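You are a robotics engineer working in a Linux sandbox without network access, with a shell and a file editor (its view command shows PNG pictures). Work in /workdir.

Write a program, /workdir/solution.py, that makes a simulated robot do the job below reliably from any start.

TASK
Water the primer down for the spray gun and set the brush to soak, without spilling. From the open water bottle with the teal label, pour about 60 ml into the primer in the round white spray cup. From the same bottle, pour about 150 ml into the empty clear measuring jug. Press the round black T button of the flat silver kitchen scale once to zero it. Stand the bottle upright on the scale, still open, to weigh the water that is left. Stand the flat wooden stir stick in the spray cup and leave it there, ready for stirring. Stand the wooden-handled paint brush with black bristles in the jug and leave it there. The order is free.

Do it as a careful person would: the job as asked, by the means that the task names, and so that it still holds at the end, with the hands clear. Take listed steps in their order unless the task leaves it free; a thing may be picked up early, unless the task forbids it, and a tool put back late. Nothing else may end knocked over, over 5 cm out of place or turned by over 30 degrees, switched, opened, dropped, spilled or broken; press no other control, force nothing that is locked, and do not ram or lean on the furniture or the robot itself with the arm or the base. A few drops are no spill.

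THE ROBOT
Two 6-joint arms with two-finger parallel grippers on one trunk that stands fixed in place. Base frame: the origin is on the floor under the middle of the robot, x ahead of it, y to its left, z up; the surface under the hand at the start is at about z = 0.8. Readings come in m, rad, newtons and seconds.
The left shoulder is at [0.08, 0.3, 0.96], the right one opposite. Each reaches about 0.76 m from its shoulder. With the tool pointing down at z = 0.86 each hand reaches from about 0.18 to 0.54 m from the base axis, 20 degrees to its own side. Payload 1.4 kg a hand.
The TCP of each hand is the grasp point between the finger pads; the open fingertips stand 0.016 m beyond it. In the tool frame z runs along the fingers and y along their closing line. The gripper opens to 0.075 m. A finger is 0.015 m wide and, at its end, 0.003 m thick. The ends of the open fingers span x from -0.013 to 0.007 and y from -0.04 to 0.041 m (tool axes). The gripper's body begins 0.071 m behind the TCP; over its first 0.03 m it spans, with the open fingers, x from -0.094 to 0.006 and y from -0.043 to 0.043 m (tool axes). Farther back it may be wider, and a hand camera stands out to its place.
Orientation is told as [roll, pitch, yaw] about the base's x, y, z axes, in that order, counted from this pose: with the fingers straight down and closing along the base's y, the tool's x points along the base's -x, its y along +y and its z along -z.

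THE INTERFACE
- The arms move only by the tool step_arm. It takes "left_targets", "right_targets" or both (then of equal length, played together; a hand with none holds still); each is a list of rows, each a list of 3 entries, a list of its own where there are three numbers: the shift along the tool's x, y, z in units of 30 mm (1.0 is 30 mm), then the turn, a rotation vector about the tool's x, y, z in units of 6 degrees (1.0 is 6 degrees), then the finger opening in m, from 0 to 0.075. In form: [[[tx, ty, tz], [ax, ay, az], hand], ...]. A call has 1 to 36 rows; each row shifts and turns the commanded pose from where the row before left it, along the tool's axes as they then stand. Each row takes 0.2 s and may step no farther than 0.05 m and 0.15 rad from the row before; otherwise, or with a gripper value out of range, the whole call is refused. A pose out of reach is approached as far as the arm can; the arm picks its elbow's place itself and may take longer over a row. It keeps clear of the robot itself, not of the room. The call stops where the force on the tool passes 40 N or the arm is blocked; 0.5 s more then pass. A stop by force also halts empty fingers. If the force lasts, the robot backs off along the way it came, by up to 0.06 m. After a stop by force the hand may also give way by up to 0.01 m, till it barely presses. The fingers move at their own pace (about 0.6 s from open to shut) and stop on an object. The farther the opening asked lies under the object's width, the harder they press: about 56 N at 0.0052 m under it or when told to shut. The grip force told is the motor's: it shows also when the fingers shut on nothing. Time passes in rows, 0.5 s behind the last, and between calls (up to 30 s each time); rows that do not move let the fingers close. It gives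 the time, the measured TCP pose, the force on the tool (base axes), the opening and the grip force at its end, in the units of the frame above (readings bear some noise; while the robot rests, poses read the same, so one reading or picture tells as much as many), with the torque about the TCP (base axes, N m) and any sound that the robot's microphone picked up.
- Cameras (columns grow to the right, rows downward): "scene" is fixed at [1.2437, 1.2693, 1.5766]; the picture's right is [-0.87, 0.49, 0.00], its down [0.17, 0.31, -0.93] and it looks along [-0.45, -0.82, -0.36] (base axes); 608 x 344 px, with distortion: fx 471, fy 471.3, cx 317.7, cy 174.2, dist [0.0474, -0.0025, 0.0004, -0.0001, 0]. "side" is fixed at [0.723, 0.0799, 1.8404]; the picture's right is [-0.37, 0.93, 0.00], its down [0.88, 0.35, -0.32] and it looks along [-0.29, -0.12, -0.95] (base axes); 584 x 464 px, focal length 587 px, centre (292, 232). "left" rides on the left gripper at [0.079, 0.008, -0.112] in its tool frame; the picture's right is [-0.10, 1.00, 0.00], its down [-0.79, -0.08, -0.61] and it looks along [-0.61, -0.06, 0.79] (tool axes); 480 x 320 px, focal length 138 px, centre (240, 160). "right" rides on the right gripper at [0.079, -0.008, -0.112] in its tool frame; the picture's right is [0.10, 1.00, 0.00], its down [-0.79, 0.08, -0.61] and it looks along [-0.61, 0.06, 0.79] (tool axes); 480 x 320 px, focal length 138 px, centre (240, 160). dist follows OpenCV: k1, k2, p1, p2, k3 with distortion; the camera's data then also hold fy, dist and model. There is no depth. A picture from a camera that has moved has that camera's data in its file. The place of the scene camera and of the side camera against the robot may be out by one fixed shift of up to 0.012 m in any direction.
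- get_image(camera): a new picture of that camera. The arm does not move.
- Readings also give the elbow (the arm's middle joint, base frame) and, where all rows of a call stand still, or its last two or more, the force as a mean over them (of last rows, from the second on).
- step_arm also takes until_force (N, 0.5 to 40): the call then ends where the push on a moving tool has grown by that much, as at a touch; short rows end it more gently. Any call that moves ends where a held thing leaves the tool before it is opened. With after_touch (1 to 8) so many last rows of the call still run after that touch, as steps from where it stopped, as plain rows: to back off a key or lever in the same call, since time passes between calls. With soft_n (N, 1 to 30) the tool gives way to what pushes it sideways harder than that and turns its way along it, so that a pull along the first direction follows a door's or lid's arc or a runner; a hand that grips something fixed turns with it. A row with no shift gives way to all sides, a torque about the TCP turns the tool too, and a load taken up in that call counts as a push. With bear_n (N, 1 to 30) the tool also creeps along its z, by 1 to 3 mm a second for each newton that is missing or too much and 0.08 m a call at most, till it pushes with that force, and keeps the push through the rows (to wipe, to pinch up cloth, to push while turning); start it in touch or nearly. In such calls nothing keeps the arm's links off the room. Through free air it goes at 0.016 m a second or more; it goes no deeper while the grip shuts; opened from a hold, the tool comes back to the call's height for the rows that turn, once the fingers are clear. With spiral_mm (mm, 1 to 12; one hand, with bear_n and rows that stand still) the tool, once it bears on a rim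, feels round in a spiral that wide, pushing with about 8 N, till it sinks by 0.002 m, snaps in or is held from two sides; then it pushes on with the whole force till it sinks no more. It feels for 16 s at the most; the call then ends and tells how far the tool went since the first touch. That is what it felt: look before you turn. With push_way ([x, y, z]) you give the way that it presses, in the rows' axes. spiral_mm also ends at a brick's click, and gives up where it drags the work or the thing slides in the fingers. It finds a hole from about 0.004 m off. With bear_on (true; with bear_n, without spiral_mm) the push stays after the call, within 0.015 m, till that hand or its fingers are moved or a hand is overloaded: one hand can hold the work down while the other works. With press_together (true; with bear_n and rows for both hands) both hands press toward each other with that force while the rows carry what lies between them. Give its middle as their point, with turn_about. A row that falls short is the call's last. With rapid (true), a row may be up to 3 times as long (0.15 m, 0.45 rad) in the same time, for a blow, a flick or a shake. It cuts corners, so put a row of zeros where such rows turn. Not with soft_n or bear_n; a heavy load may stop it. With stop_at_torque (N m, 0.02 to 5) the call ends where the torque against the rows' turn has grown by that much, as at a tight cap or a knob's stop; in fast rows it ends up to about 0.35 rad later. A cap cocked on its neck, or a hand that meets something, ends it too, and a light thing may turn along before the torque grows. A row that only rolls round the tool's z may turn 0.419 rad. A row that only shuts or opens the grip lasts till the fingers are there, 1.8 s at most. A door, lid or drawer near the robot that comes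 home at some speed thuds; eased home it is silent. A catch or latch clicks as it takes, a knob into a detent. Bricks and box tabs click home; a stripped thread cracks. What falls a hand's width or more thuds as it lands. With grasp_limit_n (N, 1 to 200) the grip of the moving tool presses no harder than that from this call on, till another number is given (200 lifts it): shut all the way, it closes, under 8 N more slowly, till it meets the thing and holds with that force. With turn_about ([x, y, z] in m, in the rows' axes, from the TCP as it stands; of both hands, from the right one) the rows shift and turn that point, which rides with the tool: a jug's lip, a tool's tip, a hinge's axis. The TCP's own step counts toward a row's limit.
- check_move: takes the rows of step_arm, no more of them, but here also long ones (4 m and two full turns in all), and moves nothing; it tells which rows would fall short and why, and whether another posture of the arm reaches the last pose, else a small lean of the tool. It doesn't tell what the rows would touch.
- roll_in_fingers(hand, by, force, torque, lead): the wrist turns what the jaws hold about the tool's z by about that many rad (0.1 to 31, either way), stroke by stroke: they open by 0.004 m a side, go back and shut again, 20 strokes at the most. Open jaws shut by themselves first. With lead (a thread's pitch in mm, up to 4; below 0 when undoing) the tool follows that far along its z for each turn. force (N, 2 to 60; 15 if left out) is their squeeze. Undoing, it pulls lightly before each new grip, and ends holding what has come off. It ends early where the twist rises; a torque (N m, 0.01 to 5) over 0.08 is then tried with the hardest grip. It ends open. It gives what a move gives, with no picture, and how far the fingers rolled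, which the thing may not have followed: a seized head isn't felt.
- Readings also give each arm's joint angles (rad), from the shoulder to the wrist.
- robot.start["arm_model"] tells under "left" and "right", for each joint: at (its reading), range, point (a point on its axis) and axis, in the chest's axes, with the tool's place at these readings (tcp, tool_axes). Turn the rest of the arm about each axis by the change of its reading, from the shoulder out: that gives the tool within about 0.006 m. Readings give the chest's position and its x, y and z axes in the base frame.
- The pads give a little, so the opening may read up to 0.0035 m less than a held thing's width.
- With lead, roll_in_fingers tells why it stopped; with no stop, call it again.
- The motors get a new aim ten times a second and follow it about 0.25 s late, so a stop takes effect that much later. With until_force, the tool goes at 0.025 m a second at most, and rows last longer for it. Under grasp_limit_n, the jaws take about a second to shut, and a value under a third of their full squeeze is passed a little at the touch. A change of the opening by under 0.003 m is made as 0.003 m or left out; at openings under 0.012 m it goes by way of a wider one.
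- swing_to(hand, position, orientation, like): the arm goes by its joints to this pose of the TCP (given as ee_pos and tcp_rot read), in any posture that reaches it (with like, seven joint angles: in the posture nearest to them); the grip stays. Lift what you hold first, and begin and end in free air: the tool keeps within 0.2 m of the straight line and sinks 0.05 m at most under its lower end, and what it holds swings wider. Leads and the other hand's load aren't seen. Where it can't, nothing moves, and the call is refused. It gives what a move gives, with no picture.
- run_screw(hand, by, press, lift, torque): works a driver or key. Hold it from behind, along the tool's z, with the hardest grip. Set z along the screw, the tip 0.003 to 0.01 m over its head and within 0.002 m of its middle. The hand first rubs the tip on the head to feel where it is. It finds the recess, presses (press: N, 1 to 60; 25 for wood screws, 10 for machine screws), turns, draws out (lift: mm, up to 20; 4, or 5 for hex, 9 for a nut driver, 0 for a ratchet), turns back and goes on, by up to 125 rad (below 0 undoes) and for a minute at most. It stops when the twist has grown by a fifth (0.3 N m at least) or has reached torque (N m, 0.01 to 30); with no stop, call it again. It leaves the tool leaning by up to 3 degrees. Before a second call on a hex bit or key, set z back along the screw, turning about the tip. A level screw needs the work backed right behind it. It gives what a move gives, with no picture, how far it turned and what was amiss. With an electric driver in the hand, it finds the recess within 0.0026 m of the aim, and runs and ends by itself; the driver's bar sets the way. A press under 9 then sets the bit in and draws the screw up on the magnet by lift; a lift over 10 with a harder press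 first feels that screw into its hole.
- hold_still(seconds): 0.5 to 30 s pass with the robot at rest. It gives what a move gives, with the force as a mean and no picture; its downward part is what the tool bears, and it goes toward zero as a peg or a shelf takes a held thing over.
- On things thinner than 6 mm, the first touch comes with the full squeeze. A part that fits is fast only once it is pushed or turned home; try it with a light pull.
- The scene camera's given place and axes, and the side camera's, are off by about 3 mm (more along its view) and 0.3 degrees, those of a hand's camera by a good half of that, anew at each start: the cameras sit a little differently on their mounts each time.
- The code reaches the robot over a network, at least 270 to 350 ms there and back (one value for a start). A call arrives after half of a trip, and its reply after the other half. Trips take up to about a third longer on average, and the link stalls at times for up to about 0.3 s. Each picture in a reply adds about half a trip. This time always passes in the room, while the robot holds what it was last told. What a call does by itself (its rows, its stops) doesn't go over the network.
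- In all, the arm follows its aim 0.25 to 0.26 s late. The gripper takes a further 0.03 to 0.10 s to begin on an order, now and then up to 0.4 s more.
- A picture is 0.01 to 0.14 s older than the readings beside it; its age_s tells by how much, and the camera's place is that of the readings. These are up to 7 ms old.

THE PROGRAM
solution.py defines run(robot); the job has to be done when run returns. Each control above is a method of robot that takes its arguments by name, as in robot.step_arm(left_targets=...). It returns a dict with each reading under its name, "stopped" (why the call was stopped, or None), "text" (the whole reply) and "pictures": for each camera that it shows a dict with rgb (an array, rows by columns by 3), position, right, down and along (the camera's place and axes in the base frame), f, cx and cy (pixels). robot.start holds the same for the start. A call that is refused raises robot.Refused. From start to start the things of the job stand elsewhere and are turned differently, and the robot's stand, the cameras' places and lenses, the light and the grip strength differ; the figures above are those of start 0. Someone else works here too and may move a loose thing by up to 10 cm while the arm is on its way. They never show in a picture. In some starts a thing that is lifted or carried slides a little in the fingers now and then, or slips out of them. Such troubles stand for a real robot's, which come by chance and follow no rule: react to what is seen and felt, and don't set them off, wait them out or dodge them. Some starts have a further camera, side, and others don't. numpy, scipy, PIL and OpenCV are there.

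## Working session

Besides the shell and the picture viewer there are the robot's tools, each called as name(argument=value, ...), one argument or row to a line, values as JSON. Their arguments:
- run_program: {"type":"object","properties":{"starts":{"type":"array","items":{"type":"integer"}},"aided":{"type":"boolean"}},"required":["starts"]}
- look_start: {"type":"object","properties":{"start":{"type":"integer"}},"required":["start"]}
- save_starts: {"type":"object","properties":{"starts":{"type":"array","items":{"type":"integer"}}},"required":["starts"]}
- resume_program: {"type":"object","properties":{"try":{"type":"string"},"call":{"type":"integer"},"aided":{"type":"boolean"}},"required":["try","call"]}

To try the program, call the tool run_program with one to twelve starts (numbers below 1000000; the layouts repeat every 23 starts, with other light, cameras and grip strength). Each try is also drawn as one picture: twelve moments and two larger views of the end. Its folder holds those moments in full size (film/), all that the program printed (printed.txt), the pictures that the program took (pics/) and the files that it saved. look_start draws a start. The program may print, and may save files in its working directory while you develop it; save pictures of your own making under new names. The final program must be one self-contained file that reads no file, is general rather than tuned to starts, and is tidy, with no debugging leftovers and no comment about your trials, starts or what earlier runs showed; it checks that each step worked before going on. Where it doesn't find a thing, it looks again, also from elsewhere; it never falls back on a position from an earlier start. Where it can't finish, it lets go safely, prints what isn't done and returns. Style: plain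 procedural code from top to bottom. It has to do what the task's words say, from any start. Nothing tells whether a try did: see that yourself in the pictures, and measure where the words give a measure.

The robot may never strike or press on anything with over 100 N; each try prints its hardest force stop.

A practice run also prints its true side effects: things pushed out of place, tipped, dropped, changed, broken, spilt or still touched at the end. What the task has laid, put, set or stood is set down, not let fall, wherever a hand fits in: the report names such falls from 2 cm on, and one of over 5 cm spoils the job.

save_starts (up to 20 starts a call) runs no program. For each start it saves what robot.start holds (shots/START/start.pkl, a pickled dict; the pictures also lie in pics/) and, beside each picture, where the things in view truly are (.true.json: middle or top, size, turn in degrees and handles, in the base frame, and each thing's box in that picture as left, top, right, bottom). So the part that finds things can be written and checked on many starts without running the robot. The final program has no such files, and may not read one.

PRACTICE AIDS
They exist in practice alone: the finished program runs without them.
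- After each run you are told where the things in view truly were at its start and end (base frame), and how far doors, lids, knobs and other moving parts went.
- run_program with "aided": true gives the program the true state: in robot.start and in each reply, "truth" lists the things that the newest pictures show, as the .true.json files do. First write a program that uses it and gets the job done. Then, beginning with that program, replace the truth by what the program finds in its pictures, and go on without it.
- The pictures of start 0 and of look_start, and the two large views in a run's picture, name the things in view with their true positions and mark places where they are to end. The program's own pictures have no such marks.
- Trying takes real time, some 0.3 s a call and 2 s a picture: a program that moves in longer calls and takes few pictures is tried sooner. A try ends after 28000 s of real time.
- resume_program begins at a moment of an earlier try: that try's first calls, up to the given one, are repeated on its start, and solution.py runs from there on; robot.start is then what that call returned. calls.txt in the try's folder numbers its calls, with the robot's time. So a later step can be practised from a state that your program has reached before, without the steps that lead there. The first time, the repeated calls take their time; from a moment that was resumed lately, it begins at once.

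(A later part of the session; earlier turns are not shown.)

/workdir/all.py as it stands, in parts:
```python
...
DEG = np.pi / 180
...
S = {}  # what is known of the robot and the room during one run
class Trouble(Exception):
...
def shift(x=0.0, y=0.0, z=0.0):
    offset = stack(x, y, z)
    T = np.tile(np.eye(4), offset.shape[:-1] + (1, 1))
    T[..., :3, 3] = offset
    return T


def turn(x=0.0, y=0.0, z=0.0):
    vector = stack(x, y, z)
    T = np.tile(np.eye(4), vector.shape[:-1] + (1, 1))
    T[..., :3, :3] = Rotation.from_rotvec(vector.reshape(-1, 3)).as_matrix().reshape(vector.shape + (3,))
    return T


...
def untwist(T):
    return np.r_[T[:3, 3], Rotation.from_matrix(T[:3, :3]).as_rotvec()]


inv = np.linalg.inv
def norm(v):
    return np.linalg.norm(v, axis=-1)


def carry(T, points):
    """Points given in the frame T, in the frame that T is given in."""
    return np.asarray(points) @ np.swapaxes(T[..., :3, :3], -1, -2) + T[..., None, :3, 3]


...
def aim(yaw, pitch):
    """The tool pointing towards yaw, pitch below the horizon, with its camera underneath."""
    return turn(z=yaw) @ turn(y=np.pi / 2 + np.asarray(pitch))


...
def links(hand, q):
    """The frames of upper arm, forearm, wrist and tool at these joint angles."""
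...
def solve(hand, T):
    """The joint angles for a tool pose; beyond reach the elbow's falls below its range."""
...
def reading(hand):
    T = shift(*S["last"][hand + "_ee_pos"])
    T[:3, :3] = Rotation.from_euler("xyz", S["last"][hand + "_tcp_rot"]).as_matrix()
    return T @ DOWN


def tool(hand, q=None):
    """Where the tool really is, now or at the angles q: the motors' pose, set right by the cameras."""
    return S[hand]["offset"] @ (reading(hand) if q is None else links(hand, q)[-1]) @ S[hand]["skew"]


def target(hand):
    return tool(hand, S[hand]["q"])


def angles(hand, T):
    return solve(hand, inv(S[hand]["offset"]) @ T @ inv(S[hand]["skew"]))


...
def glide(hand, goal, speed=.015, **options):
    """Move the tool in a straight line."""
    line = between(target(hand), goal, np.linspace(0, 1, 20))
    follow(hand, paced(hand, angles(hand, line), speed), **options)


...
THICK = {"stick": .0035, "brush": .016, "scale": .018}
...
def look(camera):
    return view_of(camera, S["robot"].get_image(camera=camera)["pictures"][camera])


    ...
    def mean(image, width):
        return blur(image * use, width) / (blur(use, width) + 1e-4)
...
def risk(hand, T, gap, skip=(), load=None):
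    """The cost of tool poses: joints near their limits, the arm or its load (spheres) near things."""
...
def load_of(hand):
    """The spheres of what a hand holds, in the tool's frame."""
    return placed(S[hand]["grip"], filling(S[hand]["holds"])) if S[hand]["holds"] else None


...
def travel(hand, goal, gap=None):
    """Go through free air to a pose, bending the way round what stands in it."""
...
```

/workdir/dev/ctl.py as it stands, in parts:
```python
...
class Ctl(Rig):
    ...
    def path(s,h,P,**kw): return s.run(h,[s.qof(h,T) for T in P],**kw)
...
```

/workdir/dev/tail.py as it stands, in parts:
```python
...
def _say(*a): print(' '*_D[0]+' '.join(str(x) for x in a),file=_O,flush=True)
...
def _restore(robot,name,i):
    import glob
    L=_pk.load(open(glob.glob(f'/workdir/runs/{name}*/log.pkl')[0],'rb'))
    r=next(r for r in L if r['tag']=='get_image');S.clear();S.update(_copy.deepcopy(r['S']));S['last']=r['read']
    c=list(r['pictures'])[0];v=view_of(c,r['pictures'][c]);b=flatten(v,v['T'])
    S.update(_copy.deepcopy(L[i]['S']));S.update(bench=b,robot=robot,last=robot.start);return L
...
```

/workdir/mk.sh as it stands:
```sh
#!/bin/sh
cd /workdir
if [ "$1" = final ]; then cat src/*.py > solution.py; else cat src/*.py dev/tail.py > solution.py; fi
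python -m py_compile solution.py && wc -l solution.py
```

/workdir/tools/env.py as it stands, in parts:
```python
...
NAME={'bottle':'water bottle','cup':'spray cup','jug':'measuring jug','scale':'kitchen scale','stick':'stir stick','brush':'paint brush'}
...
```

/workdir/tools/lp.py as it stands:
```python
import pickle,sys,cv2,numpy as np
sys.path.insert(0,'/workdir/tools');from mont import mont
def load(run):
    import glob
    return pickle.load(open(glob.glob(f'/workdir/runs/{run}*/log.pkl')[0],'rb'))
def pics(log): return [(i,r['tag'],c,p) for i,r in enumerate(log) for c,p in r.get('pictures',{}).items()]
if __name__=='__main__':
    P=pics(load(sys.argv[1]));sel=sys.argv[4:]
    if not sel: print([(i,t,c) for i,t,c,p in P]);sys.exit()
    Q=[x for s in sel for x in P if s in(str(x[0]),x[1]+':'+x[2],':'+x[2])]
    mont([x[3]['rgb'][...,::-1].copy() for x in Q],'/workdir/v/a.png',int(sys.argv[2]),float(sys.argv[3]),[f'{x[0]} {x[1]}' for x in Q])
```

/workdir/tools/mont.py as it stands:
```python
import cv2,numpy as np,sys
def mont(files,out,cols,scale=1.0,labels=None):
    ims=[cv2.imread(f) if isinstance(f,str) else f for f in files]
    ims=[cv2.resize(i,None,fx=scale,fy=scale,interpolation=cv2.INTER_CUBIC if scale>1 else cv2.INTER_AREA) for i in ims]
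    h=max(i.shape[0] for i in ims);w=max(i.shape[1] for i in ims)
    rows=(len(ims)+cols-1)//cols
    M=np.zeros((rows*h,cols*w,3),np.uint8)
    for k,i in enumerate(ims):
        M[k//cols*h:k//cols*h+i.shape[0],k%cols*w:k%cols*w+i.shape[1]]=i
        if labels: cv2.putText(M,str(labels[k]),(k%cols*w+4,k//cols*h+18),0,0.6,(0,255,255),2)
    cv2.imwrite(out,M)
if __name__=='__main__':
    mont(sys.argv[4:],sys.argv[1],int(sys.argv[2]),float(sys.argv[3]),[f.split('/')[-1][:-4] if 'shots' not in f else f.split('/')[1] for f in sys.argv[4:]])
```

View /workdir/start0/pics/000_side.png

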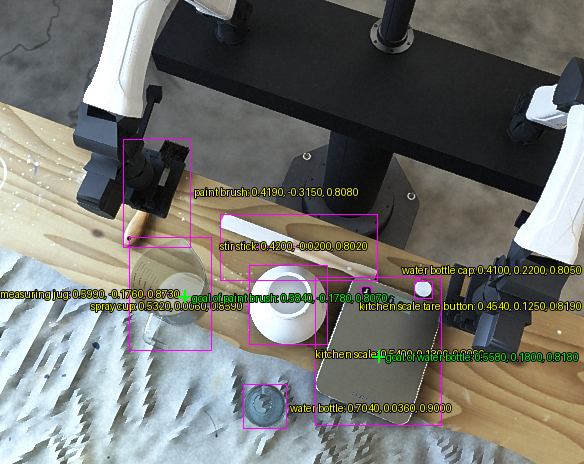

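```bash
cd /workdir && ls runs/011_start0 && cat runs/011_start0/out.txt | cut -c1-190 | head -150
```

```text
calls.txt
film
film.png
log.pkl
out.txt
pics
printed.txt
solution.py
> begin #1 t=None real=0
   l #1 n=8 at [0.398 0.3   0.985] err [-2  0  2] [ 0.   0.2 -0.2] op 0.0749 0.0 F [-3.3, -0.2, -2.5]
 > park left #2 t=2.3 real=1
    l #2 n=12 at [0.29 0.45 1.05] err [0 2 2] [ 0.4 -0.2  0.3] op 0.0749 0.1 F [4.5, 0.5, 4.5]
   r #4 n=8 at [ 0.399 -0.299  0.985] err [-2  1  1] [-0.   0.1 -0. ] op 0.0749 0.0 F [-2.7, -0.2, -2.8]
 > park right #5 t=9.0 real=5
    r #5 n=12 at [ 0.29 -0.45  1.05] err [1 0 0] [ 0.  -0.2 -0.3] op 0.0749 0.1 F [2.1, -1.6, 3.0]
 cal left True [ 10 -10  -7] [-0.1 -0.  -2. ] q=0.36
 cal right True [ 4 -4  0] [ 0.7  3.1 -4.4] q=0.50
 survey sca 0.76/114>0.76[ 6 -7] bot 0.58/197>0.58[ 4 -6] cup 0.60/126>0.60[ 7 -6] jug 0.38/181>0.38 sti 0.81/140>0.81[ 7 -7] bru 0.58/110>0.58[ 6 -4] ['scale', 'bottle', 'cup', 'jug', 'stic
> zero_scale #9 t=13.2 real=18
> stand_in brush jug #9 t=13.2 real=18
 plan [-0.065 -0.1   -0.712  0.1  ] cost 1121.67
 plan [-0.085  0.085 -0.091  0.105] cost 11.80
 > turn_brush right #9 t=13.2 real=19
  plan [ 0.009 -0.752  0.     0.02 ] cost 0.63
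  > pick right brush 0.033 0.009 #9 t=13.2 real=19
     r #9 n=11 at [ 0.393 -0.319  0.896] err [ 3  2 -2] [ 0.2 -0.6 -0.4] op 0.067 0.1 F [-7.2, 0.4, -1.5]
   survey sca 0.80/114[ 6 -7] bot 0.58/198[ 4 -6] cup 0.62/126[ 6 -6] jug 0.37/181 sti 0.82/140[ 7 -7] bru 0.53/79[ 8 -4] 
   cal right True [ 5 -4 -1] [ 1.4  3.9 -3.8] q=0.47
   fit brush right12 q=0.74 w=89 moved [ 1 -1  0] [0.  0.  0.3] | vs truth [ 9 -5  0] tilt 0.0/0
     r #13 n=7 at [ 0.395 -0.32   0.846] err [-1  0 -3] [0.1 0.2 0.1] op 0.067 0.1 F [1.6, 0.7, 0.9]
   cal right True [ 5 -1  0] [ 1.6  4.2 -3.8] q=0.43
   fit brush right14 q=0.69 w=87 moved [0 1 0] [ 0.   0.  -0.4] | vs truth [ 9 -4  0] tilt 0.0/0
     r #15 n=8 at [ 0.395 -0.319  0.812] err [0 1 3] [-0.1  0.   0.2] op 0.067 0.1 F [-1.1, 1.0, 4.7]
     r #16 n=1 at [ 0.395 -0.319  0.812] err [ 0 -2  3] [-0.4 -0.   0.2] op 0.0504 37.8 F [0.4, 0.6, 5.6]
     r #17 n=3 at [ 0.395 -0.319  0.812] err [ 0 -2  3] [-0.4 -0.   0.2] op 0.0504 37.3 F [-0.5, 0.7, 5.2]
     r #18 n=10 at [ 0.395 -0.319  0.862] err [ 0  0 -1] [0.1 0.5 0.4] op 0.0504 37.7 F [0.2, 0.6, -2.5]
   fit brush right19 q=0.67 w=74 moved [ 1 -2 -3] [-1.3 -2.4  0.9] | vs truth [ 9 -3 -2] tilt 3.4/1
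  > lay right #20 t=41.8 real=41
   plan bent cost 0.21
     r #20 n=26 at [ 0.395 -0.296  0.861] err [-6  2 -3] [-0.1  1.2 -0. ] op 0.0504 37.7 F [-2.3, 0.9, 0.6]
     r #21 n=10 at [ 0.395 -0.298  0.813] err [-1  1  5] [ 0.5 -0.1  0.1] op 0.0504 37.6 F [2.2, -0.2, 7.7]
     r #22 n=5 at [ 0.395 -0.298  0.813] err [-1  1  5] [ 0.5 -0.1  0.1] op 0.0504 38.0 F [1.1, 0.3, 6.2]
     r #23 n=1 at [ 0.395 -0.298  0.813] err [-7 -3  6] [0.3 1.2 0.3] op 0.068 0.1 F [-1.1, -0.5, 7.3]
     r #24 n=9 at [ 0.395 -0.295  0.873] err [-1  0  1] [ 0.3  0.2 -0.1] op 0.0684 0.0 F [0.7, -1.2, -2.2]
 plan [-0.065 -0.1   -0.706  0.1  ] cost 1270.67
 plan [-0.071  0.22   0.366  0.102] cost 0.21
 > pick right brush -0.071 0.22 #25 t=57.2 real=56
  plan bent cost 0.16
    r #25 n=11 at [ 0.481 -0.381  0.894] err [20 -6 -3] [-1.5 -4.9  0.1] op 0.0446 0.0 F [-3.9, 1.5, -2.0]
  survey sca 0.79/114[ 6 -7] bot 0.58/198[ 4 -6] cup 0.61/126[ 6 -6] jug 0.33/181>0.33 sti 0.83/140[ 7 -7] bru 0.56/111[ 8 -5] 
  cal right True [ 6  4 -1] [ 2.9  3.8 -3.8] q=0.62
  fit brush right28 q=0.62 w=59 moved [-2  2  0] [0.  0.  0.4] | vs truth [ 6 -3  0] tilt 0.0/0
    r #29 n=7 at [ 0.471 -0.375  0.845] err [ 1  0 -2] [-0.   0.   0.3] op 0.0446 0.0 F [6.5, -1.6, 0.0]
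  cal right True [6 2 1] [ 3.2  4.2 -3.7] q=0.60
  fit brush right30 q=0.65 w=65 moved [ 0 -1  0] [0. 0. 0.] | vs truth [ 6 -4  0] tilt 0.0/0
    r #31 n=8 at [ 0.465 -0.371  0.812] err [ 1 -1  4] [-0.3 -0.3 -0. ] op 0.0446 0.2 F [-2.5, -0.3, 4.0]
    r #32 n=1 at [ 0.465 -0.371  0.812] err [ 0 -2  4] [-0.3 -0.3 -0.1] op 0.0302 33.6 F [4.1, -1.9, 2.9]
    r #33 n=3 at [ 0.465 -0.371  0.812] err [ 0 -2  4] [-0.3 -0.3 -0.1] op 0.0302 33.7 F [2.8, -3.1, 3.9]
    r #34 n=10 at [ 0.473 -0.379  0.86 ] err [ 2 -1  3] [-0.6 -0.8 -0.1] op 0.0302 33.6 F [-4.5, 1.5, -2.1]
  fit brush right35 q=0.77 w=58 moved [ 1 -1  4] [-1.1 -1.9 -1.1] | vs truth [ 6 -7  5] tilt 1.8/1
 plan [0.948 0.1  ] cost 0.18
 plan bent cost 0.90
   r #37 n=55 at [ 0.594 -0.173  1.168] err [ 3  0 -2] [-0.1  0.2 -0.4] op 0.0302 32.8 F [1.7, -0.5, 2.3]
 survey sca 0.77/114[ 6 -7] bot 0.59/198[ 4 -6] cup 0.60/126[ 6 -6] jug 0.36/168 sti 0.81/140[ 7 -7] 
 fit brush right40 q=0.77 w=57 moved [ 2 -1 -2] [-1.5  0.9 -0. ] | vs truth [ -3 -10  17] tilt 85.0/86
 fit brush side38+scene39 q=0.60 w=97 moved [ 11  16 -21] [-0.7 -0.5 -1. ] | vs truth [ 8  6 -4] tilt 84.5/86
   r #41 n=4 at [ 0.58  -0.186  1.167] err [ 0  0 -5] [-0.   0.7 -0.2] op 0.0302 33.5 F [6.3, 0.4, 2.8]
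 fit brush right44 q=0.55 w=59 moved [-1  5 12] [-1.1  0.6 -1.6] | vs truth [ 8  9 10] tilt 84.5/85
 fit brush side42+scene43 q=0.62 w=95 moved [  0  -2 -13] [-0.1 -1.1  0.7] | vs truth [ 8  7 -4] tilt 83.4/85
   r #45 n=3 at [ 0.579 -0.188  1.168] err [ 0 -1 -8] [ 0.1  1.3 -0. ] op 0.0302 33.0 F [4.8, -0.3, 2.1]
   r #46 n=12 at [ 0.579 -0.188  1.131] err [ 1  0 -7] [ 0.   1.3 -0. ] op 0.0302 33.6 F [7.6, -1.4, 2.9]
   r #47 n=21 at [ 0.579 -0.188  1.005] err [ 1 -1  2] [ 0.1 -0.4 -0.3] op 0.0302 33.9 F [-2.4, -0.3, 2.6]
   r #48 n=5 at [ 0.579 -0.188  1.005] err [ 1 -1  2] [ 0.1 -0.5 -0.5] op 0.0302 33.6 F [-1.7, 0.2, 2.6]
   r #49 n=1 at [ 0.579 -0.188  1.005] err [ 0 -1  0] [ 0.1 -0.2 -0.5] op 0.0749 0.1 F [0.0, 0.1, 2.5]
   r #50 n=10 at [ 0.542 -0.232  1.051] err [-1  0 -3] [0.1 0.7 0.1] op 0.0749 0.1 F [3.1, 1.3, -0.9]
 > park right #51 t=111.8 real=124
  plan bent cost 0.04
    r #51 n=21 at [ 0.29 -0.45  1.05] err [-3  2 -1] [0.1 0.3 0.1] op 0.0749 0.1 F [1.3, 0.7, -0.1]
> stand_in stick cup #53 t=118.1 real=128
 plan [-0.082  0.018 -1.163  0.122] cost 6.17
 plan [-0.054 -0.059  0.488  0.1  ] cost 5.62
 > pick right stick -0.054 -0.059 #53 t=118.1 real=129
  plan bent cost 1.22
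  ! 54 ['stops so far: 1, the hardest at 40 N', 'stopped in row 2 (right hand): the force on the tool passed its limit at 40 N (the readings are from after the stop); the commanded pose is n
  TROUBLE the arm was stopped: stopped in row 2 (right hand): the force on the tool passed its limit at 40 N (the readings are from after the stop); the commanded pose is now the measured on
 TROUBLE the arm was stopped: stopped in row 2 (right hand): the force on the tool passed its limit at 40 N (the readings are from after the stop); the commanded pose is now the measured one
> recover #55 t=128.4 real=136
 plan [0. 0.] cost 0.00
 ! 55 ['stops so far: 1, the hardest at 40 N']
   l #55 n=3 at [0.3   0.44  1.043] err [-2  1  0] [ 0.4 -0.3  0.6] op 0.0749 0.0 F [0.6, 0.3, -0.8]
 > park left #56 t=129.9 real=137
  ! 56 ['stops so far: 1, the hardest at 40 N']
    l #56 n=3 at [0.29 0.45 1.05] err [-3 -1  4] [ 0.1 -0.1  0.2] op 0.0749 0.1 F [-1.9, -1.5, -4.8]
  ! 57 ['stops so far: 1, the hardest at 40 N']
 plan [0.032 0.   ] cost 2.38
 ! 58 ['stops so far: 2, the hardest at 40 N', 'stopped in row 4 (right hand): the force on the tool passed its limit at 40 N (the readings are from after the stop); the commanded pose is no
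 TROUBLE the arm was stopped: stopped in row 4 (right hand): the force on the tool passed its limit at 40 N (the readings are from after the stop); the commanded pose is now the measured one
> recover #59 t=133.9 real=141
 plan [0. 0.] cost 0.00
 ! 59 ['stops so far: 2, the hardest at 40 N']
   l #59 n=3 at [0.29 0.45 1.05] err [-2 -1  4] [ 0.2 -0.3 -0.1] op 0.0749 0.1 F [0.6, -0.4, -0.4]
 > park left #60 t=135.5 real=142
  ! 60 ['stops so far: 2, the hardest at 40 N']
    l #60 n=3 at [0.29 0.45 1.05] err [-2 -1  4] [ 0.2 -0.3 -0.1] op 0.0749 0.0 F [0.3, -0.6, -0.3]
  ! 61 ['stops so far: 2, the hardest at 40 N']
 plan [0.012 0.   ] cost 1.36
 ! 62 ['stops so far: 3, the hardest at 40 N', 'stopped in row 4 (right hand): the force on the tool passed its limit at 40 N (the readings are from after the stop); the commanded pose is no
 TROUBLE the arm was stopped: stopped in row 4 (right hand): the force on the tool passed its limit at 40 N (the readings are from after the stop); the commanded pose is now the measured one
> recover #63 t=139.8 real=146
 plan [0. 0.] cost 0.00
 ! 63 ['stops so far: 3, the hardest at 40 N']
   l #63 n=3 at [0.29 0.45 1.05] err [-2 -1  4] [ 0.2 -0.3 -0. ] op 0.0749 0.1 F [0.2, 0.1, -0.6]
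 > park left #64 t=141.4 real=147
  ! 64 ['stops so far: 3, the hardest at 40 N']
    l #64 n=3 at [0.29 0.45 1.05] err [-2 -1  4] [ 0.2 -0.3 -0. ] op 0.0749 0.0 F [-0.3, -0.1, 0.3]
  ! 65 ['stops so far: 3, the hardest at 40 N']
 plan [0.015 0.   ] cost 1.40
 ! 66 ['stops so far: 3, the hardest at 40 N']
   r #66 n=4 at [0.488 0.043 0.962] err [1 0 7] [ 0.7 -0.8 -0.1] op 0.0443 0.1 F [5.6, 5.0, 2.4]
 > park right #67 t=145.5 real=151
  plan bent cost 0.84
  ! 67 ['stops so far: 3, the hardest at 40 N']
    r #67 n=33 at [ 0.29 -0.45  1.05] err [-1  2 -3] [ 0.4 -0.3  0.1] op 0.0443 0.1 F [1.8, -3.1, 4.1]
  ! 68 ['stops so far: 3, the hardest at 40 N']
 survey sca 0.74/114[ 6 -7] bot 0.56/198[ 4 -6] cup 0.23/127>0.53[ 6 -6] jug 0.32/181>0.32 sti 0.85/140[ 7 -7] ['cup']
> stand_in stick cup #71 t=154.4 real=161
 plan [-0.055  0.08  -1.095  0.051] cost 6.07
 plan [-0.008 -0.078  0.345  0.111] cost 1.81
 > pick right stick -0.008 -0.078 #71 t=154.4 real=161
  plan bent cost 0.49
  ! 71 ['stops so far: 3, the hardest at 40 N']
    r #71 n=33 at [ 0.427 -0.024  0.896] err [-1  0  3] [0.2 0.1 0.1] op 0.0443 0.1 F [1.3, 1.0, 1.2]
  survey sca 0.77/114[ 6 -7] bot 0.56/198[ 4 -6] cup 0.52/120[ 6 -6] jug 0.32/181 sti 0.57/101>0.57[ 7 -7] 
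  cal right True [  2 -11  -3] [ 3.   4.2 -3.2] q=0.29
  fit stick right74 q=1.00 w=86 moved [-2  6  0] [ 0.   0.  -0.7] | vs truth [ 5 -1  0] tilt 0.0/0
  ! 75 ['stops so far: 3, the hardest at 40 N']
    r #75 n=8 at [ 0.425 -0.017  0.846] err [-1 -2 -4] [-0.3  0.4 -0. ] op 0.0443 0.1 F [-2.4, -2.5, 0.3]
  cal right True [  8 -16  -2] [ 2.2  3.9 -3.2] q=0.30
  fit stick right76 q=1.01 w=81 moved [-1 -1  0] [0.  0.  0.1] | vs truth [ 4 -2  0] tilt 0.0/0
  ! 77 ['stops so far: 3, the hardest at 40 N']
    r #77 n=8 at [ 0.425 -0.015  0.812] err [ 1 -1  6] [-0.8 -0.3 -0.3] op 0.0443 0.1 F [3.1, 1.3, 6.3]
  ! 78 ['stops so far: 3, the hardest at 40 N']
    r #78 n=1 at [ 0.425 -0.015  0.812] err [4 0 6] [-0.5 -1.3 -0.3] op 0.027 36.5 F [-3.4, -2.9, 2.9]
  ! 79 ['stops so far: 3, the hardest at 40 N']
    r #79 n=3 at [ 0.425 -0.015  0.812] err [4 0 6] [-0.5 -1.3 -0.3] op 0.027 36.2 F [-4.1, -2.9, 3.3]
  ! 80 ['stops so far: 3, the hardest at 40 N']
    r #80 n=10 at [ 0.424 -0.019  0.862] err [ 0 -5 -5] [-1.5  0.4 -0.3] op 0.027 35.8 F [-3.1, -1.7, -3.3]
  fit stick right81 q=0.33 w=59 moved [2 3 1] [-0.4 -1.8  4. ] | vs truth [-1 -4  1] tilt 3.5/13
 plan [0.    0.095] cost 0.00
 plan bent cost 0.63
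 ! 82 ['stops so far: 3, the hardest at 40 N']
 ! 83 ['heard: thud', 'stops so far: 3, the hardest at 40 N', 'stopped in row 4 (right hand): the held thing left the tool; the commanded pose is now the measured one']
 TROUBLE the arm was stopped: stopped in row 4 (right hand): the held thing left the tool; the commanded pose is now the measured one
> recover #84 t=194.2 real=263
 plan [0. 0.] cost 0.00
 ! 84 ['stops so far: 3, the hardest at 40 N']
   l #84 n=3 at [0.29 0.45 1.05] err [-2 -1  5] [ 0.3 -0.4 -0.1] op 0.0749 0.0 F [-0.9, -0.9, -0.7]
 > park left #85 t=195.7 real=264
```

```bash
cd /workdir && cat tools/qerr.py; cat runs/012_start0/out.txt | cut -c1-160 | grep -v "^ *r #" | tail -12; cat > tools/b1.py <<'E'
from env import *
for run,idx in (('012_start0',None),('011_start0',[25,54,58,62])):
    L=load(run)
    for i,r in enumerate(L):
        if r['tag']!='step_arm' or (idx and i not in idx): continue
        S.clear();S.update(r['S']);S['last']=r
        q=solve('right',reading('right'))
        if q[3]<1.2: continue
        a=S['right'];T=shift(-.006,.007,0)@tool('right')
        print(run,i,'cmd',a['q'].round(2),'read',q.round(2),'joints',np.round(r['right_joint angles'],2),'true',solve('right',T).round(2))
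E
python tools/b1.py
```

```text
import sys;sys.path[:0]=['/workdir/dev','/workdir/tools']
from kin import *;from lp import load
np.set_printoptions(linewidth=200,suppress=True,precision=3)
for run in sys.argv[1:]:
  prev=None
  for i,r in enumerate(load(run)):
    if r['tag']!='go': continue
    h='left';qc=ik(h,r['cmd'][h]);qr=ik(h,read_pose(r,h))
    T=fk(h,qr);J=np.array([(fk(h,qr+1e-4*e)[2,3]-T[2,3])/1e-4 for e in np.eye(6)])
    if prev is not None: print(i,'err',((qr-qc)*1e3).round().astype(int),'moved',((qr-prev)*1e3).round().astype(int),'Jz',J.round(2),r['left_opening'])
    prev=qr
  File "solution.py", line 815, in travel
    follow(hand, paced(hand, ways(*bends)[0], .025 if arm["holds"] else .04), gap)
    ~~~~~~^^^^^^^^^^^^^^^^^^^^^^^^^^^^^^^^^^^^^^^^^^^^^^^^^^^^^^^^^^^^^^^^^^^^^^^^
  File "<string>", line 7, in piece
  File "solution.py", line 1368, in g
    try: r=f(*a,**k)
           ~^^^^^^^^
  File "solution.py", line 211, in follow
    raise Trouble("the arm was stopped: " + S["last"]["stopped"])
<run_path>.Trouble: the arm was stopped: stopped in row 3 (right hand): the force on the tool passed its limit at 40 N (the readings are from after the stop); t

END {'jug': 0, 'cup': 0} None t 136.7 real 137 calls 15
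012_start0 3 cmd [-0.26 -0.08  1.6   1.24  0.18  0.19] read [-0.26 -0.07  1.6   1.24  0.18  0.2 ] joints [-0.26 -0.07  0.    1.6   1.24  1.39  0.2 ] true [-0.19 -0.    1.51  1.33  0.12  0.19]
012_start0 10 cmd [ 0.8   0.89  0.61  1.3   0.22 -0.71] read [ 0.8   0.88  0.66  1.28  0.22 -0.71] joints [ 0.8   0.88  0.    0.65  1.28  1.35 -0.71] true [ 0.84  0.97  0.47  1.38  0.12 -0.73]
012_start0 12 cmd [ 0.77  1.04  0.49  1.46  0.16 -0.74] read [ 0.76  1.02  0.53  1.3   0.17 -0.74] joints [ 0.76  1.03  0.    0.5   1.31  1.4  -0.74] true [ 0.81  1.17  0.22  1.45  0.06 -0.77]
012_start0 14 cmd [ 0.74  1.11  0.44  1.53  0.14 -0.76] read [ 0.75  1.1   0.49  1.23  0.15 -0.76] joints [ 0.75  1.11  0.    0.47  1.24  1.42 -0.76] true [ 0.79  1.23  0.22  1.37  0.05 -0.78]
011_start0 25 cmd [-0.28  0.95  0.82  1.5   0.09  0.55] read [-0.28  0.95  0.8   1.42  0.09  0.54] joints [-0.28  0.96  0.    0.79  1.42  1.48  0.54] true [-0.27  1.1   0.53  1.61  0.1   0.48]
011_start0 54 cmd [ 0.74  1.12  0.43  1.54  0.13 -0.76] read [ 0.72  1.02  0.49  1.24  0.03 -0.76] joints [ 0.73  1.04  0.    0.45  1.25  1.54 -0.76] true [ 0.77  1.15  0.21  1.37 -0.08 -0.78]
011_start0 58 cmd [ 0.73  1.    0.39  1.34  0.03 -0.76] read [ 0.72  1.    0.49  1.24  0.03 -0.76] joints [ 0.73  1.01  0.    0.46  1.26  1.54 -0.76] true [ 0.77  1.13  0.22  1.38 -0.08 -0.79]
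011_start0 62 cmd [ 0.73  0.98  0.47  1.28  0.03 -0.76] read [ 0.72  0.99  0.51  1.24  0.03 -0.76] joints [ 0.73  1.01  0.    0.48  1.25  1.55 -0.76] true [ 0.77  1.13  0.22  1.38 -0.08 -0.79]
```

```bash
cd /workdir && cat > tools/b2.py <<'E'
from env import *
import re
def cen(name,P): return carry(P,[(0,0,{'bottle':.1}.get(name) or THICK[name]/2)])[0]
for run,W in (('011_start0',(.0065,-.0065,0)),('011_start1',None)):
    L=load(run)
    r=next(r for r in L if r['S'].get('things') and 'scale' in r['S']['things'] and 'kitchen scale' in r['tr'])
    W=r['S']['things']['scale'][:3,3]-np.r_[r['tr']['kitchen scale']['centre'][:2],.8];print(run,'world',W)
    h='right';cal=None;prev=None;grip=None
    for i,r in enumerate(L[1:-1],1):
        n=L[i+1]['S'];S.clear();S.update(n);S['last']=r['read'] if r['tag']=='get_image' else r
        if r['tag']!='get_image': continue
        a=n[h];q=solve(h,reading(h));T=tool(h)
        def models(c):
            q0,T0=c;R0=links(h,q0)[-1];out=[]
            off=shift(*T0[:3,3]-R0[:3,3]);out.append(off@links(h,q)[-1]@inv(off@R0)@T0)
            d=np.zeros(6)
            for _ in range(8):
                off=shift(*T0[:3,3]-links(h,q0+d)[-1][:3,3]);d[3:]=(solve(h,inv(off)@T0)-q0)[3:]*0+d[3:]
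                F=links(h,q0+d)[-1];e=untwist(T0@inv(F))[3:];J=np.array([untwist(links(h,q0+d+1e-4*x)[-1]@inv(F))[3:]/1e-4 for x in np.eye(6)[3:]]).T;d[3:]+=np.linalg.solve(J,e)
            out.append(shift(*T0[:3,3]-links(h,q0+d)[-1][:3,3])@links(h,q+d)[-1])
            d=solve(h,shift(*-W)@T0)-q0;out.append(shift(*W)@links(h,q+d)[-1])
            return out
        if h in r['pictures'] and not np.allclose(a['offset'],r['S'][h]['offset']):
            if cal is not None: print(i,'cal',T[:3,3].round(2),*[f"{((M[:3,3]-T[:3,3])*1e3).round().astype(int)}{(untwist(inv(T)@M)[3:]/DEG).round(1)}" for M in models(first)])
            else: first=(q,T)
            cal=(q,T)
        if a['holds'] and h in r['pictures'] and T[2,2]<-.8: grip=a['grip']
        if a['holds'] and 'side' in r['pictures'] and grip is not None:
            t=r['tr'][NAME[a['holds']]]
            print(i,a['holds'],T[:3,3].round(2),*[((cen(a['holds'],M@grip)-W-t['centre'])*1e3).round().astype(int) for M in models(cal)])
E
python tools/b2.py
```

```text
011_start0 world [ 0.006 -0.007  0.   ]
14 cal [ 0.39 -0.32  0.84] [ 0 -3 -1][-0.2 -0.3 -0. ] [ 0 -3 -1][-0.3 -0.2  0. ] [ 0 -3 -2][-0.3 -0.2  0. ]
28 cal [ 0.5  -0.38  0.89] [-1 -8  0][-1.6  0.1 -0. ] [-3 -3  0][ 0.2 -1.1  0.3] [-7 -2 -7][ 0.4 -1.   0.3]
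30 cal [ 0.47 -0.38  0.84] [-1 -6 -2][-1.8 -0.3 -0.1] [-2 -1 -1][-0.  -1.4  0.3] [-6 -2 -7][ 0.2 -1.4  0.4]
38 brush [ 0.6  -0.17  1.17] [-10  -2  19] [ 3 -2 -2] [-7  8  8]
42 brush [ 0.58 -0.19  1.16] [-10  -3  20] [ 4 -3 -1] [-4  6 12]
74 cal [ 0.42 -0.04  0.89] [3 7 2][-1.6 -0.3 -0.6] [12 -1  1][-5.1 -0.8 -0.2] [-4  6 -5][-5.2 -0.6 -0.1]
76 cal [ 0.43 -0.02  0.84] [-2 12  0][-0.8  0.  -0.6] [ 7  4 -1][-4.1 -0.4 -0.2] [-11  10  -7][-4.3 -0.2 -0.2]
98 cal [ 0.33 -0.05  0.84] [-4 15  4][-0.4 -1.1 -0.8] [6 8 2][-5.8 -5.5 -1.1] [-8 17  1][-5.8 -5.3 -1.1]
106 stick [0.56 0.03 1.23] [-10 -16  16] [ -2 -21  28] [ 4 -7 26]
110 stick [0.56 0.03 1.2 ] [ -9 -15  17] [ -2 -20  28] [ 2 -7 25]
011_start1 world [-0.001  0.001  0.   ]
14 cal [ 0.38 -0.21  0.84] [ 1 -1 -2][ 0.1 -0.1  0.3] [ 1 -1 -2][ 0.1 -0.1  0.3] [ 0 -1 -2][ 0.1 -0.1  0.3]
28 cal [ 0.47 -0.28  0.89] [-1  1  0][-0.  -0.5  0.2] [0 0 0][-0.1 -0.4  0.2] [ 0  0 -2][ 0.1 -0.4  0.2]
30 cal [ 0.46 -0.27  0.84] [-1  3  0][-0.1 -0.4 -0.1] [0 2 0][-0.1 -0.3 -0.1] [ 0  2 -2][ 0.1 -0.3 -0.1]
38 brush [ 0.58 -0.09  1.15] [ 2 -2 -2] [ 0 -2 -3] [ 0  0 -1]
42 brush [ 0.57 -0.1   1.14] [ 2 -3 -1] [ 0 -3 -2] [ 1 -1  0]
```

```bash
cd /workdir && python - <<'E'
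import sys;sys.path.insert(0,'tools')
from env import *
L=load('011_start0');print(L[38]['tr']['paint brush']);print([(i,L[i]['tag']) for i in range(33,39)])
E
sed -n 30,40p runs/011_start0/calls.txt | cut -c1-120
cat > dev/resume.py <<'E'
def _run(robot):
    L=_restore(robot,'011_start0',36)
    rng=np.random.default_rng(1);n=0
    glide('right',shift(z=.1)@target('right'))
    P=[]
    while len(P)<36:
        T=shift(rng.uniform(.3,.62),rng.uniform(-.55,.05),rng.uniform(.95,1.25))@aim(rng.uniform(-.8,1.2),rng.uniform(0,1.57))@turn(z=rng.uniform(-1.4,1.4)*(len(P)%2))
        q=angles('right',T)
        if risk('right',T,.03,('brush',),load_of('right'))<.1 and q[2]>.8 and q[3]<1.3: P.append((q,T))
    while P:
        P.sort(key=lambda p:norm(p[0]-S['right']['q']));q,T=P.pop(0)
        try: travel('right',T);look('side')
        except Trouble as e: _say(e)
E
./mk.sh
```

```text
{'name': 'paint brush', 'centre': [0.601, -0.166, 1.073], 'size': [0.22, 0.051, 0.017], 'yaw': -170.0, 'tilt': 86, 'foot_top_z': [0.961, 1.185], 'handles': [[0.608, -0.164, 1.137]]}
[(33, 'step_arm'), (34, 'step_arm'), (35, 'get_image'), (36, 'step_arm'), (37, 'step_arm'), (38, 'get_image')]
30 67.4 s get_image
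31 70.8 s step_arm
32 72.7 s step_arm
33 74.1 s step_arm
34 76.9 s step_arm
35 77.2 s get_image
36 86.0 s step_arm
37 90.6 s step_arm
38 90.9 s get_image
39 91.3 s get_image
40 92.6 s get_image
1429 solution.py
```

```bash
cd /workdir && sed -i "s/L=_restore(robot,'011_start0',36)/L=_restore(robot,'011_start0',35);S['right']['grip']=L[36]['S']['right']['grip']/" dev/resume.py && ./mk.sh
```

```text
1429 solution.py
```

resume_program(
  try="011_start0",
  call=35,
  aided=true,
)

```text
start 0: the program ran to its end; ended at 77 s after 0 calls; force stops 0; side effects: brush is still touched; picture: runs/013_start0/film.png
truly, at the start (base frame, m): kitchen scale tare button middle [0.454, 0.125, 0.819], slid to -0.0 (shut 0.0, open 0.002); water bottle middle [0.704, 0.036, 0.9], turned -119.0 degrees; spray cup middle [0.532, 0.006, 0.859], turned -175.0 degrees; measuring jug middle [0.599, -0.176, 0.873], turned 6.0 degrees; kitchen scale pan top [0.558, 0.18, 0.818], turned -90.0 degrees; stir stick middle [0.42, -0.02, 0.802], turned -90.0 degrees; paint brush middle [0.419, -0.315, 0.808], turned -180.0 degrees; water bottle cap middle [0.41, 0.22, 0.805], turned -90.0 degrees; kitchen scale middle [0.54, 0.18, 0.809], turned -90.0 degrees
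truly, at the end (base frame, m): kitchen scale tare button middle [0.454, 0.125, 0.819], slid to -0.0 (shut 0.0, open 0.002); water bottle middle [0.704, 0.036, 0.9], turned -119.0 degrees; spray cup middle [0.532, 0.006, 0.859], turned -175.0 degrees; measuring jug middle [0.599, -0.176, 0.873], turned 6.0 degrees; kitchen scale pan top [0.558, 0.18, 0.818], turned -90.0 degrees; stir stick middle [0.42, -0.02, 0.802], turned -90.0 degrees; paint brush middle [0.416, -0.321, 0.854], turned 135.0 degrees; water bottle cap middle [0.41, 0.22, 0.805], turned -90.0 degrees; kitchen scale middle [0.54, 0.18, 0.809], turned -90.0 degrees
truly, parts that move: kitchen scale tare button slides from 0 (shut) to 2 (open) mm: -0 at the start, -0 to -0 on the way, -0 at the end
d), **options)
    ~~~~~~^^^^^^^^^^^^^^^^^^^^^^^^^^^^^^^^^^^^^^^^^^^^^^^^^^^^^^^^^
  File "solution.py", line 1368, in g
    try: r=f(*a,**k)
           ~^^^^^^^^
  File "solution.py", line 196, in follow
    raise Trouble("the arm cannot reach there")
<run_path>.Trouble: the arm cannot reach there
```

```bash
cd /workdir && sed -i "/glide('right',shift(z=.1)/d" dev/resume.py && ./mk.sh
```

```text
1429 solution.py
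```

resume_program(
  try="011_start0",
  call=35,
  aided=true,
)

```text
start 0: the program ran to its end; ended at 254 s after 76 calls; force stops 0; side effects: brush is still touched; picture: runs/014_start0/film.png
truly, at the start (base frame, m): kitchen scale tare button middle [0.454, 0.125, 0.819], slid to -0.0 (shut 0.0, open 0.002); water bottle middle [0.704, 0.036, 0.9], turned -119.0 degrees; spray cup middle [0.532, 0.006, 0.859], turned -175.0 degrees; measuring jug middle [0.599, -0.176, 0.873], turned 6.0 degrees; kitchen scale pan top [0.558, 0.18, 0.818], turned -90.0 degrees; stir stick middle [0.42, -0.02, 0.802], turned -90.0 degrees; paint brush middle [0.419, -0.315, 0.808], turned -180.0 degrees; water bottle cap middle [0.41, 0.22, 0.805], turned -90.0 degrees; kitchen scale middle [0.54, 0.18, 0.809], turned -90.0 degrees
truly, at the end (base frame, m): kitchen scale tare button middle [0.454, 0.125, 0.819], slid to -0.0 (shut 0.0, open 0.002); water bottle middle [0.704, 0.036, 0.9], turned -119.0 degrees; spray cup middle [0.532, 0.006, 0.859], turned -175.0 degrees; measuring jug middle [0.599, -0.176, 0.873], turned 6.0 degrees; kitchen scale pan top [0.558, 0.18, 0.818], turned -90.0 degrees; stir stick middle [0.42, -0.02, 0.802], turned -90.0 degrees; paint brush middle [0.391, -0.264, 1.066], turned 80.0 degrees; water bottle cap middle [0.41, 0.22, 0.805], turned -90.0 degrees; kitchen scale middle [0.54, 0.18, 0.809], turned -90.0 degrees
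truly, parts that move: kitchen scale tare button slides from 0 (shut) to 2 (open) mm: -0 at the start, -0 to -0 on the way, -0 at the end
```

```bash
cd /workdir && cat > tools/b3.py <<'E'
from env import *
from scipy.optimize import least_squares as ls
L=load(sys.argv[1]);h=sys.argv[2];nm=sys.argv[3];Q=[];C=[];H=[]
for r in L:
    if r['tag']=='get_image' and 'side' in r['pictures']:
        t=[t for t in r['truth'] if t['name']==NAME[nm]]
        if not t: continue
        S['last']=r['read'];Q.append(solve(h,reading(h)));C.append(t[0]['centre']);H.append(t[0]['handles'][0]);G0=r['S'][h]
Q,C,H=map(np.array,(Q,C,H));print(len(Q))
R=links(h,Q)[-1]
def grav(q):
    out=0
    for k,(m,p) in enumerate(((1,(0,0,.13)),(.8,(0,0,.13)),(.4,(0,0,.05)),(.9,(-.03,0,-.09)))):
        z=carry(links(h,q[:,None]+1e-4*np.eye(7)[:,:6])[k],[p])[...,0,2];out=out-9.8*m*(z[:,:6]-z[:,6:])/1e-4
    return out
g=grav(Q)
def test(name,n,f):
    def res(p):
        T=f(p[6:]);return np.r_[(carry(T,[p[:3]])[:,0]-C).ravel(),(carry(T,[p[3:6]])[:,0]-H).ravel(),p[6:]*.003]
    p=ls(res,np.zeros(6+n),loss='soft_l1',f_scale=.003).x;e=res(p)[:len(C)*3].reshape(-1,3)*1e3
    print(name,'rms',np.sqrt((e**2).mean(0)).round(1),'max',abs(e).max().round(1),'p',(p[6:]*1e3).round().astype(int),'tip',(p[:3]*1e3).round())
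test('none',0,lambda p:R)
test('offset',3,lambda p:shift(*p)@R)
test('joints',6,lambda p:links(h,Q+p)[-1])
test('joints+off',9,lambda p:shift(*p[6:])@links(h,Q+p[:6])[-1])
test('joints+grav',12,lambda p:links(h,Q+p[:6]+p[6:]*g*.1)[-1])
test('joints+grav+off',15,lambda p:shift(*p[12:])@links(h,Q+p[:6]+p[6:12]*g*.1)[-1])
test('joints+gain',12,lambda p:links(h,Q+p[:6]+p[6:]*(Q-Q.mean(0)))[-1])
test('joints+sign',12,lambda p:links(h,Q+p[:6]+p[6:]*np.tanh(g/.1))[-1])
print('nominal tip',(carry(G0['skew']@G0['grip'],[(0,0,.008)])[0]*1e3).round(),'unskewed',(carry(G0['grip'],[(0,0,.008)])[0]*1e3).round(),G0['offset'][:3,3])
E
python tools/b3.py 014_start0 right brush
```

```text
37
none rms [4.8 8.8 7.4] max 22.3 p [] tip [84. -6. 31.]
offset rms [4.9 8.1 5.4] max 18.7 p [  7   2 -10] tip [80. -5. 20.]
joints rms [3.9 6.6 4.8] max 17.2 p [ 1 13 -8 48  4  0] tip [75. -8. 34.]
joints+off rms [0.8 1.1 0.9] max 2.6 p [  5  -4  10  74 -17   0  18   4  -4] tip [72. -6. 23.]
joints+grav rms [3.2 6.8 2.2] max 16.1 p [  15   62  -74   47  -28    0    0  -51   73  162 -761 1798] tip [77. -7. 32.]
joints+grav+off rms [0.7 1.  0.9] max 2.6 p [   6   -3    2   68  -21    0    0   -1   13   63  -24 -145   18    4   -3] tip [72. -6. 23.]
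joints+gain rms [2.7 2.  1.4] max 10.1 p [ 19  62 -47  78 -17   0 -47 -47  -2 -12 -12   2] tip [72. -7. 28.]
joints+sign rms [3.6 6.6 4.8] max 17.3 p [ 3  9 -6  3 -3  0  0  9 -6 46 -8 16] tip [75. -8. 34.]
nominal tip [73. -5. 14.] unskewed [72.  1. 19.] [0.006 0.002 0.001]
```

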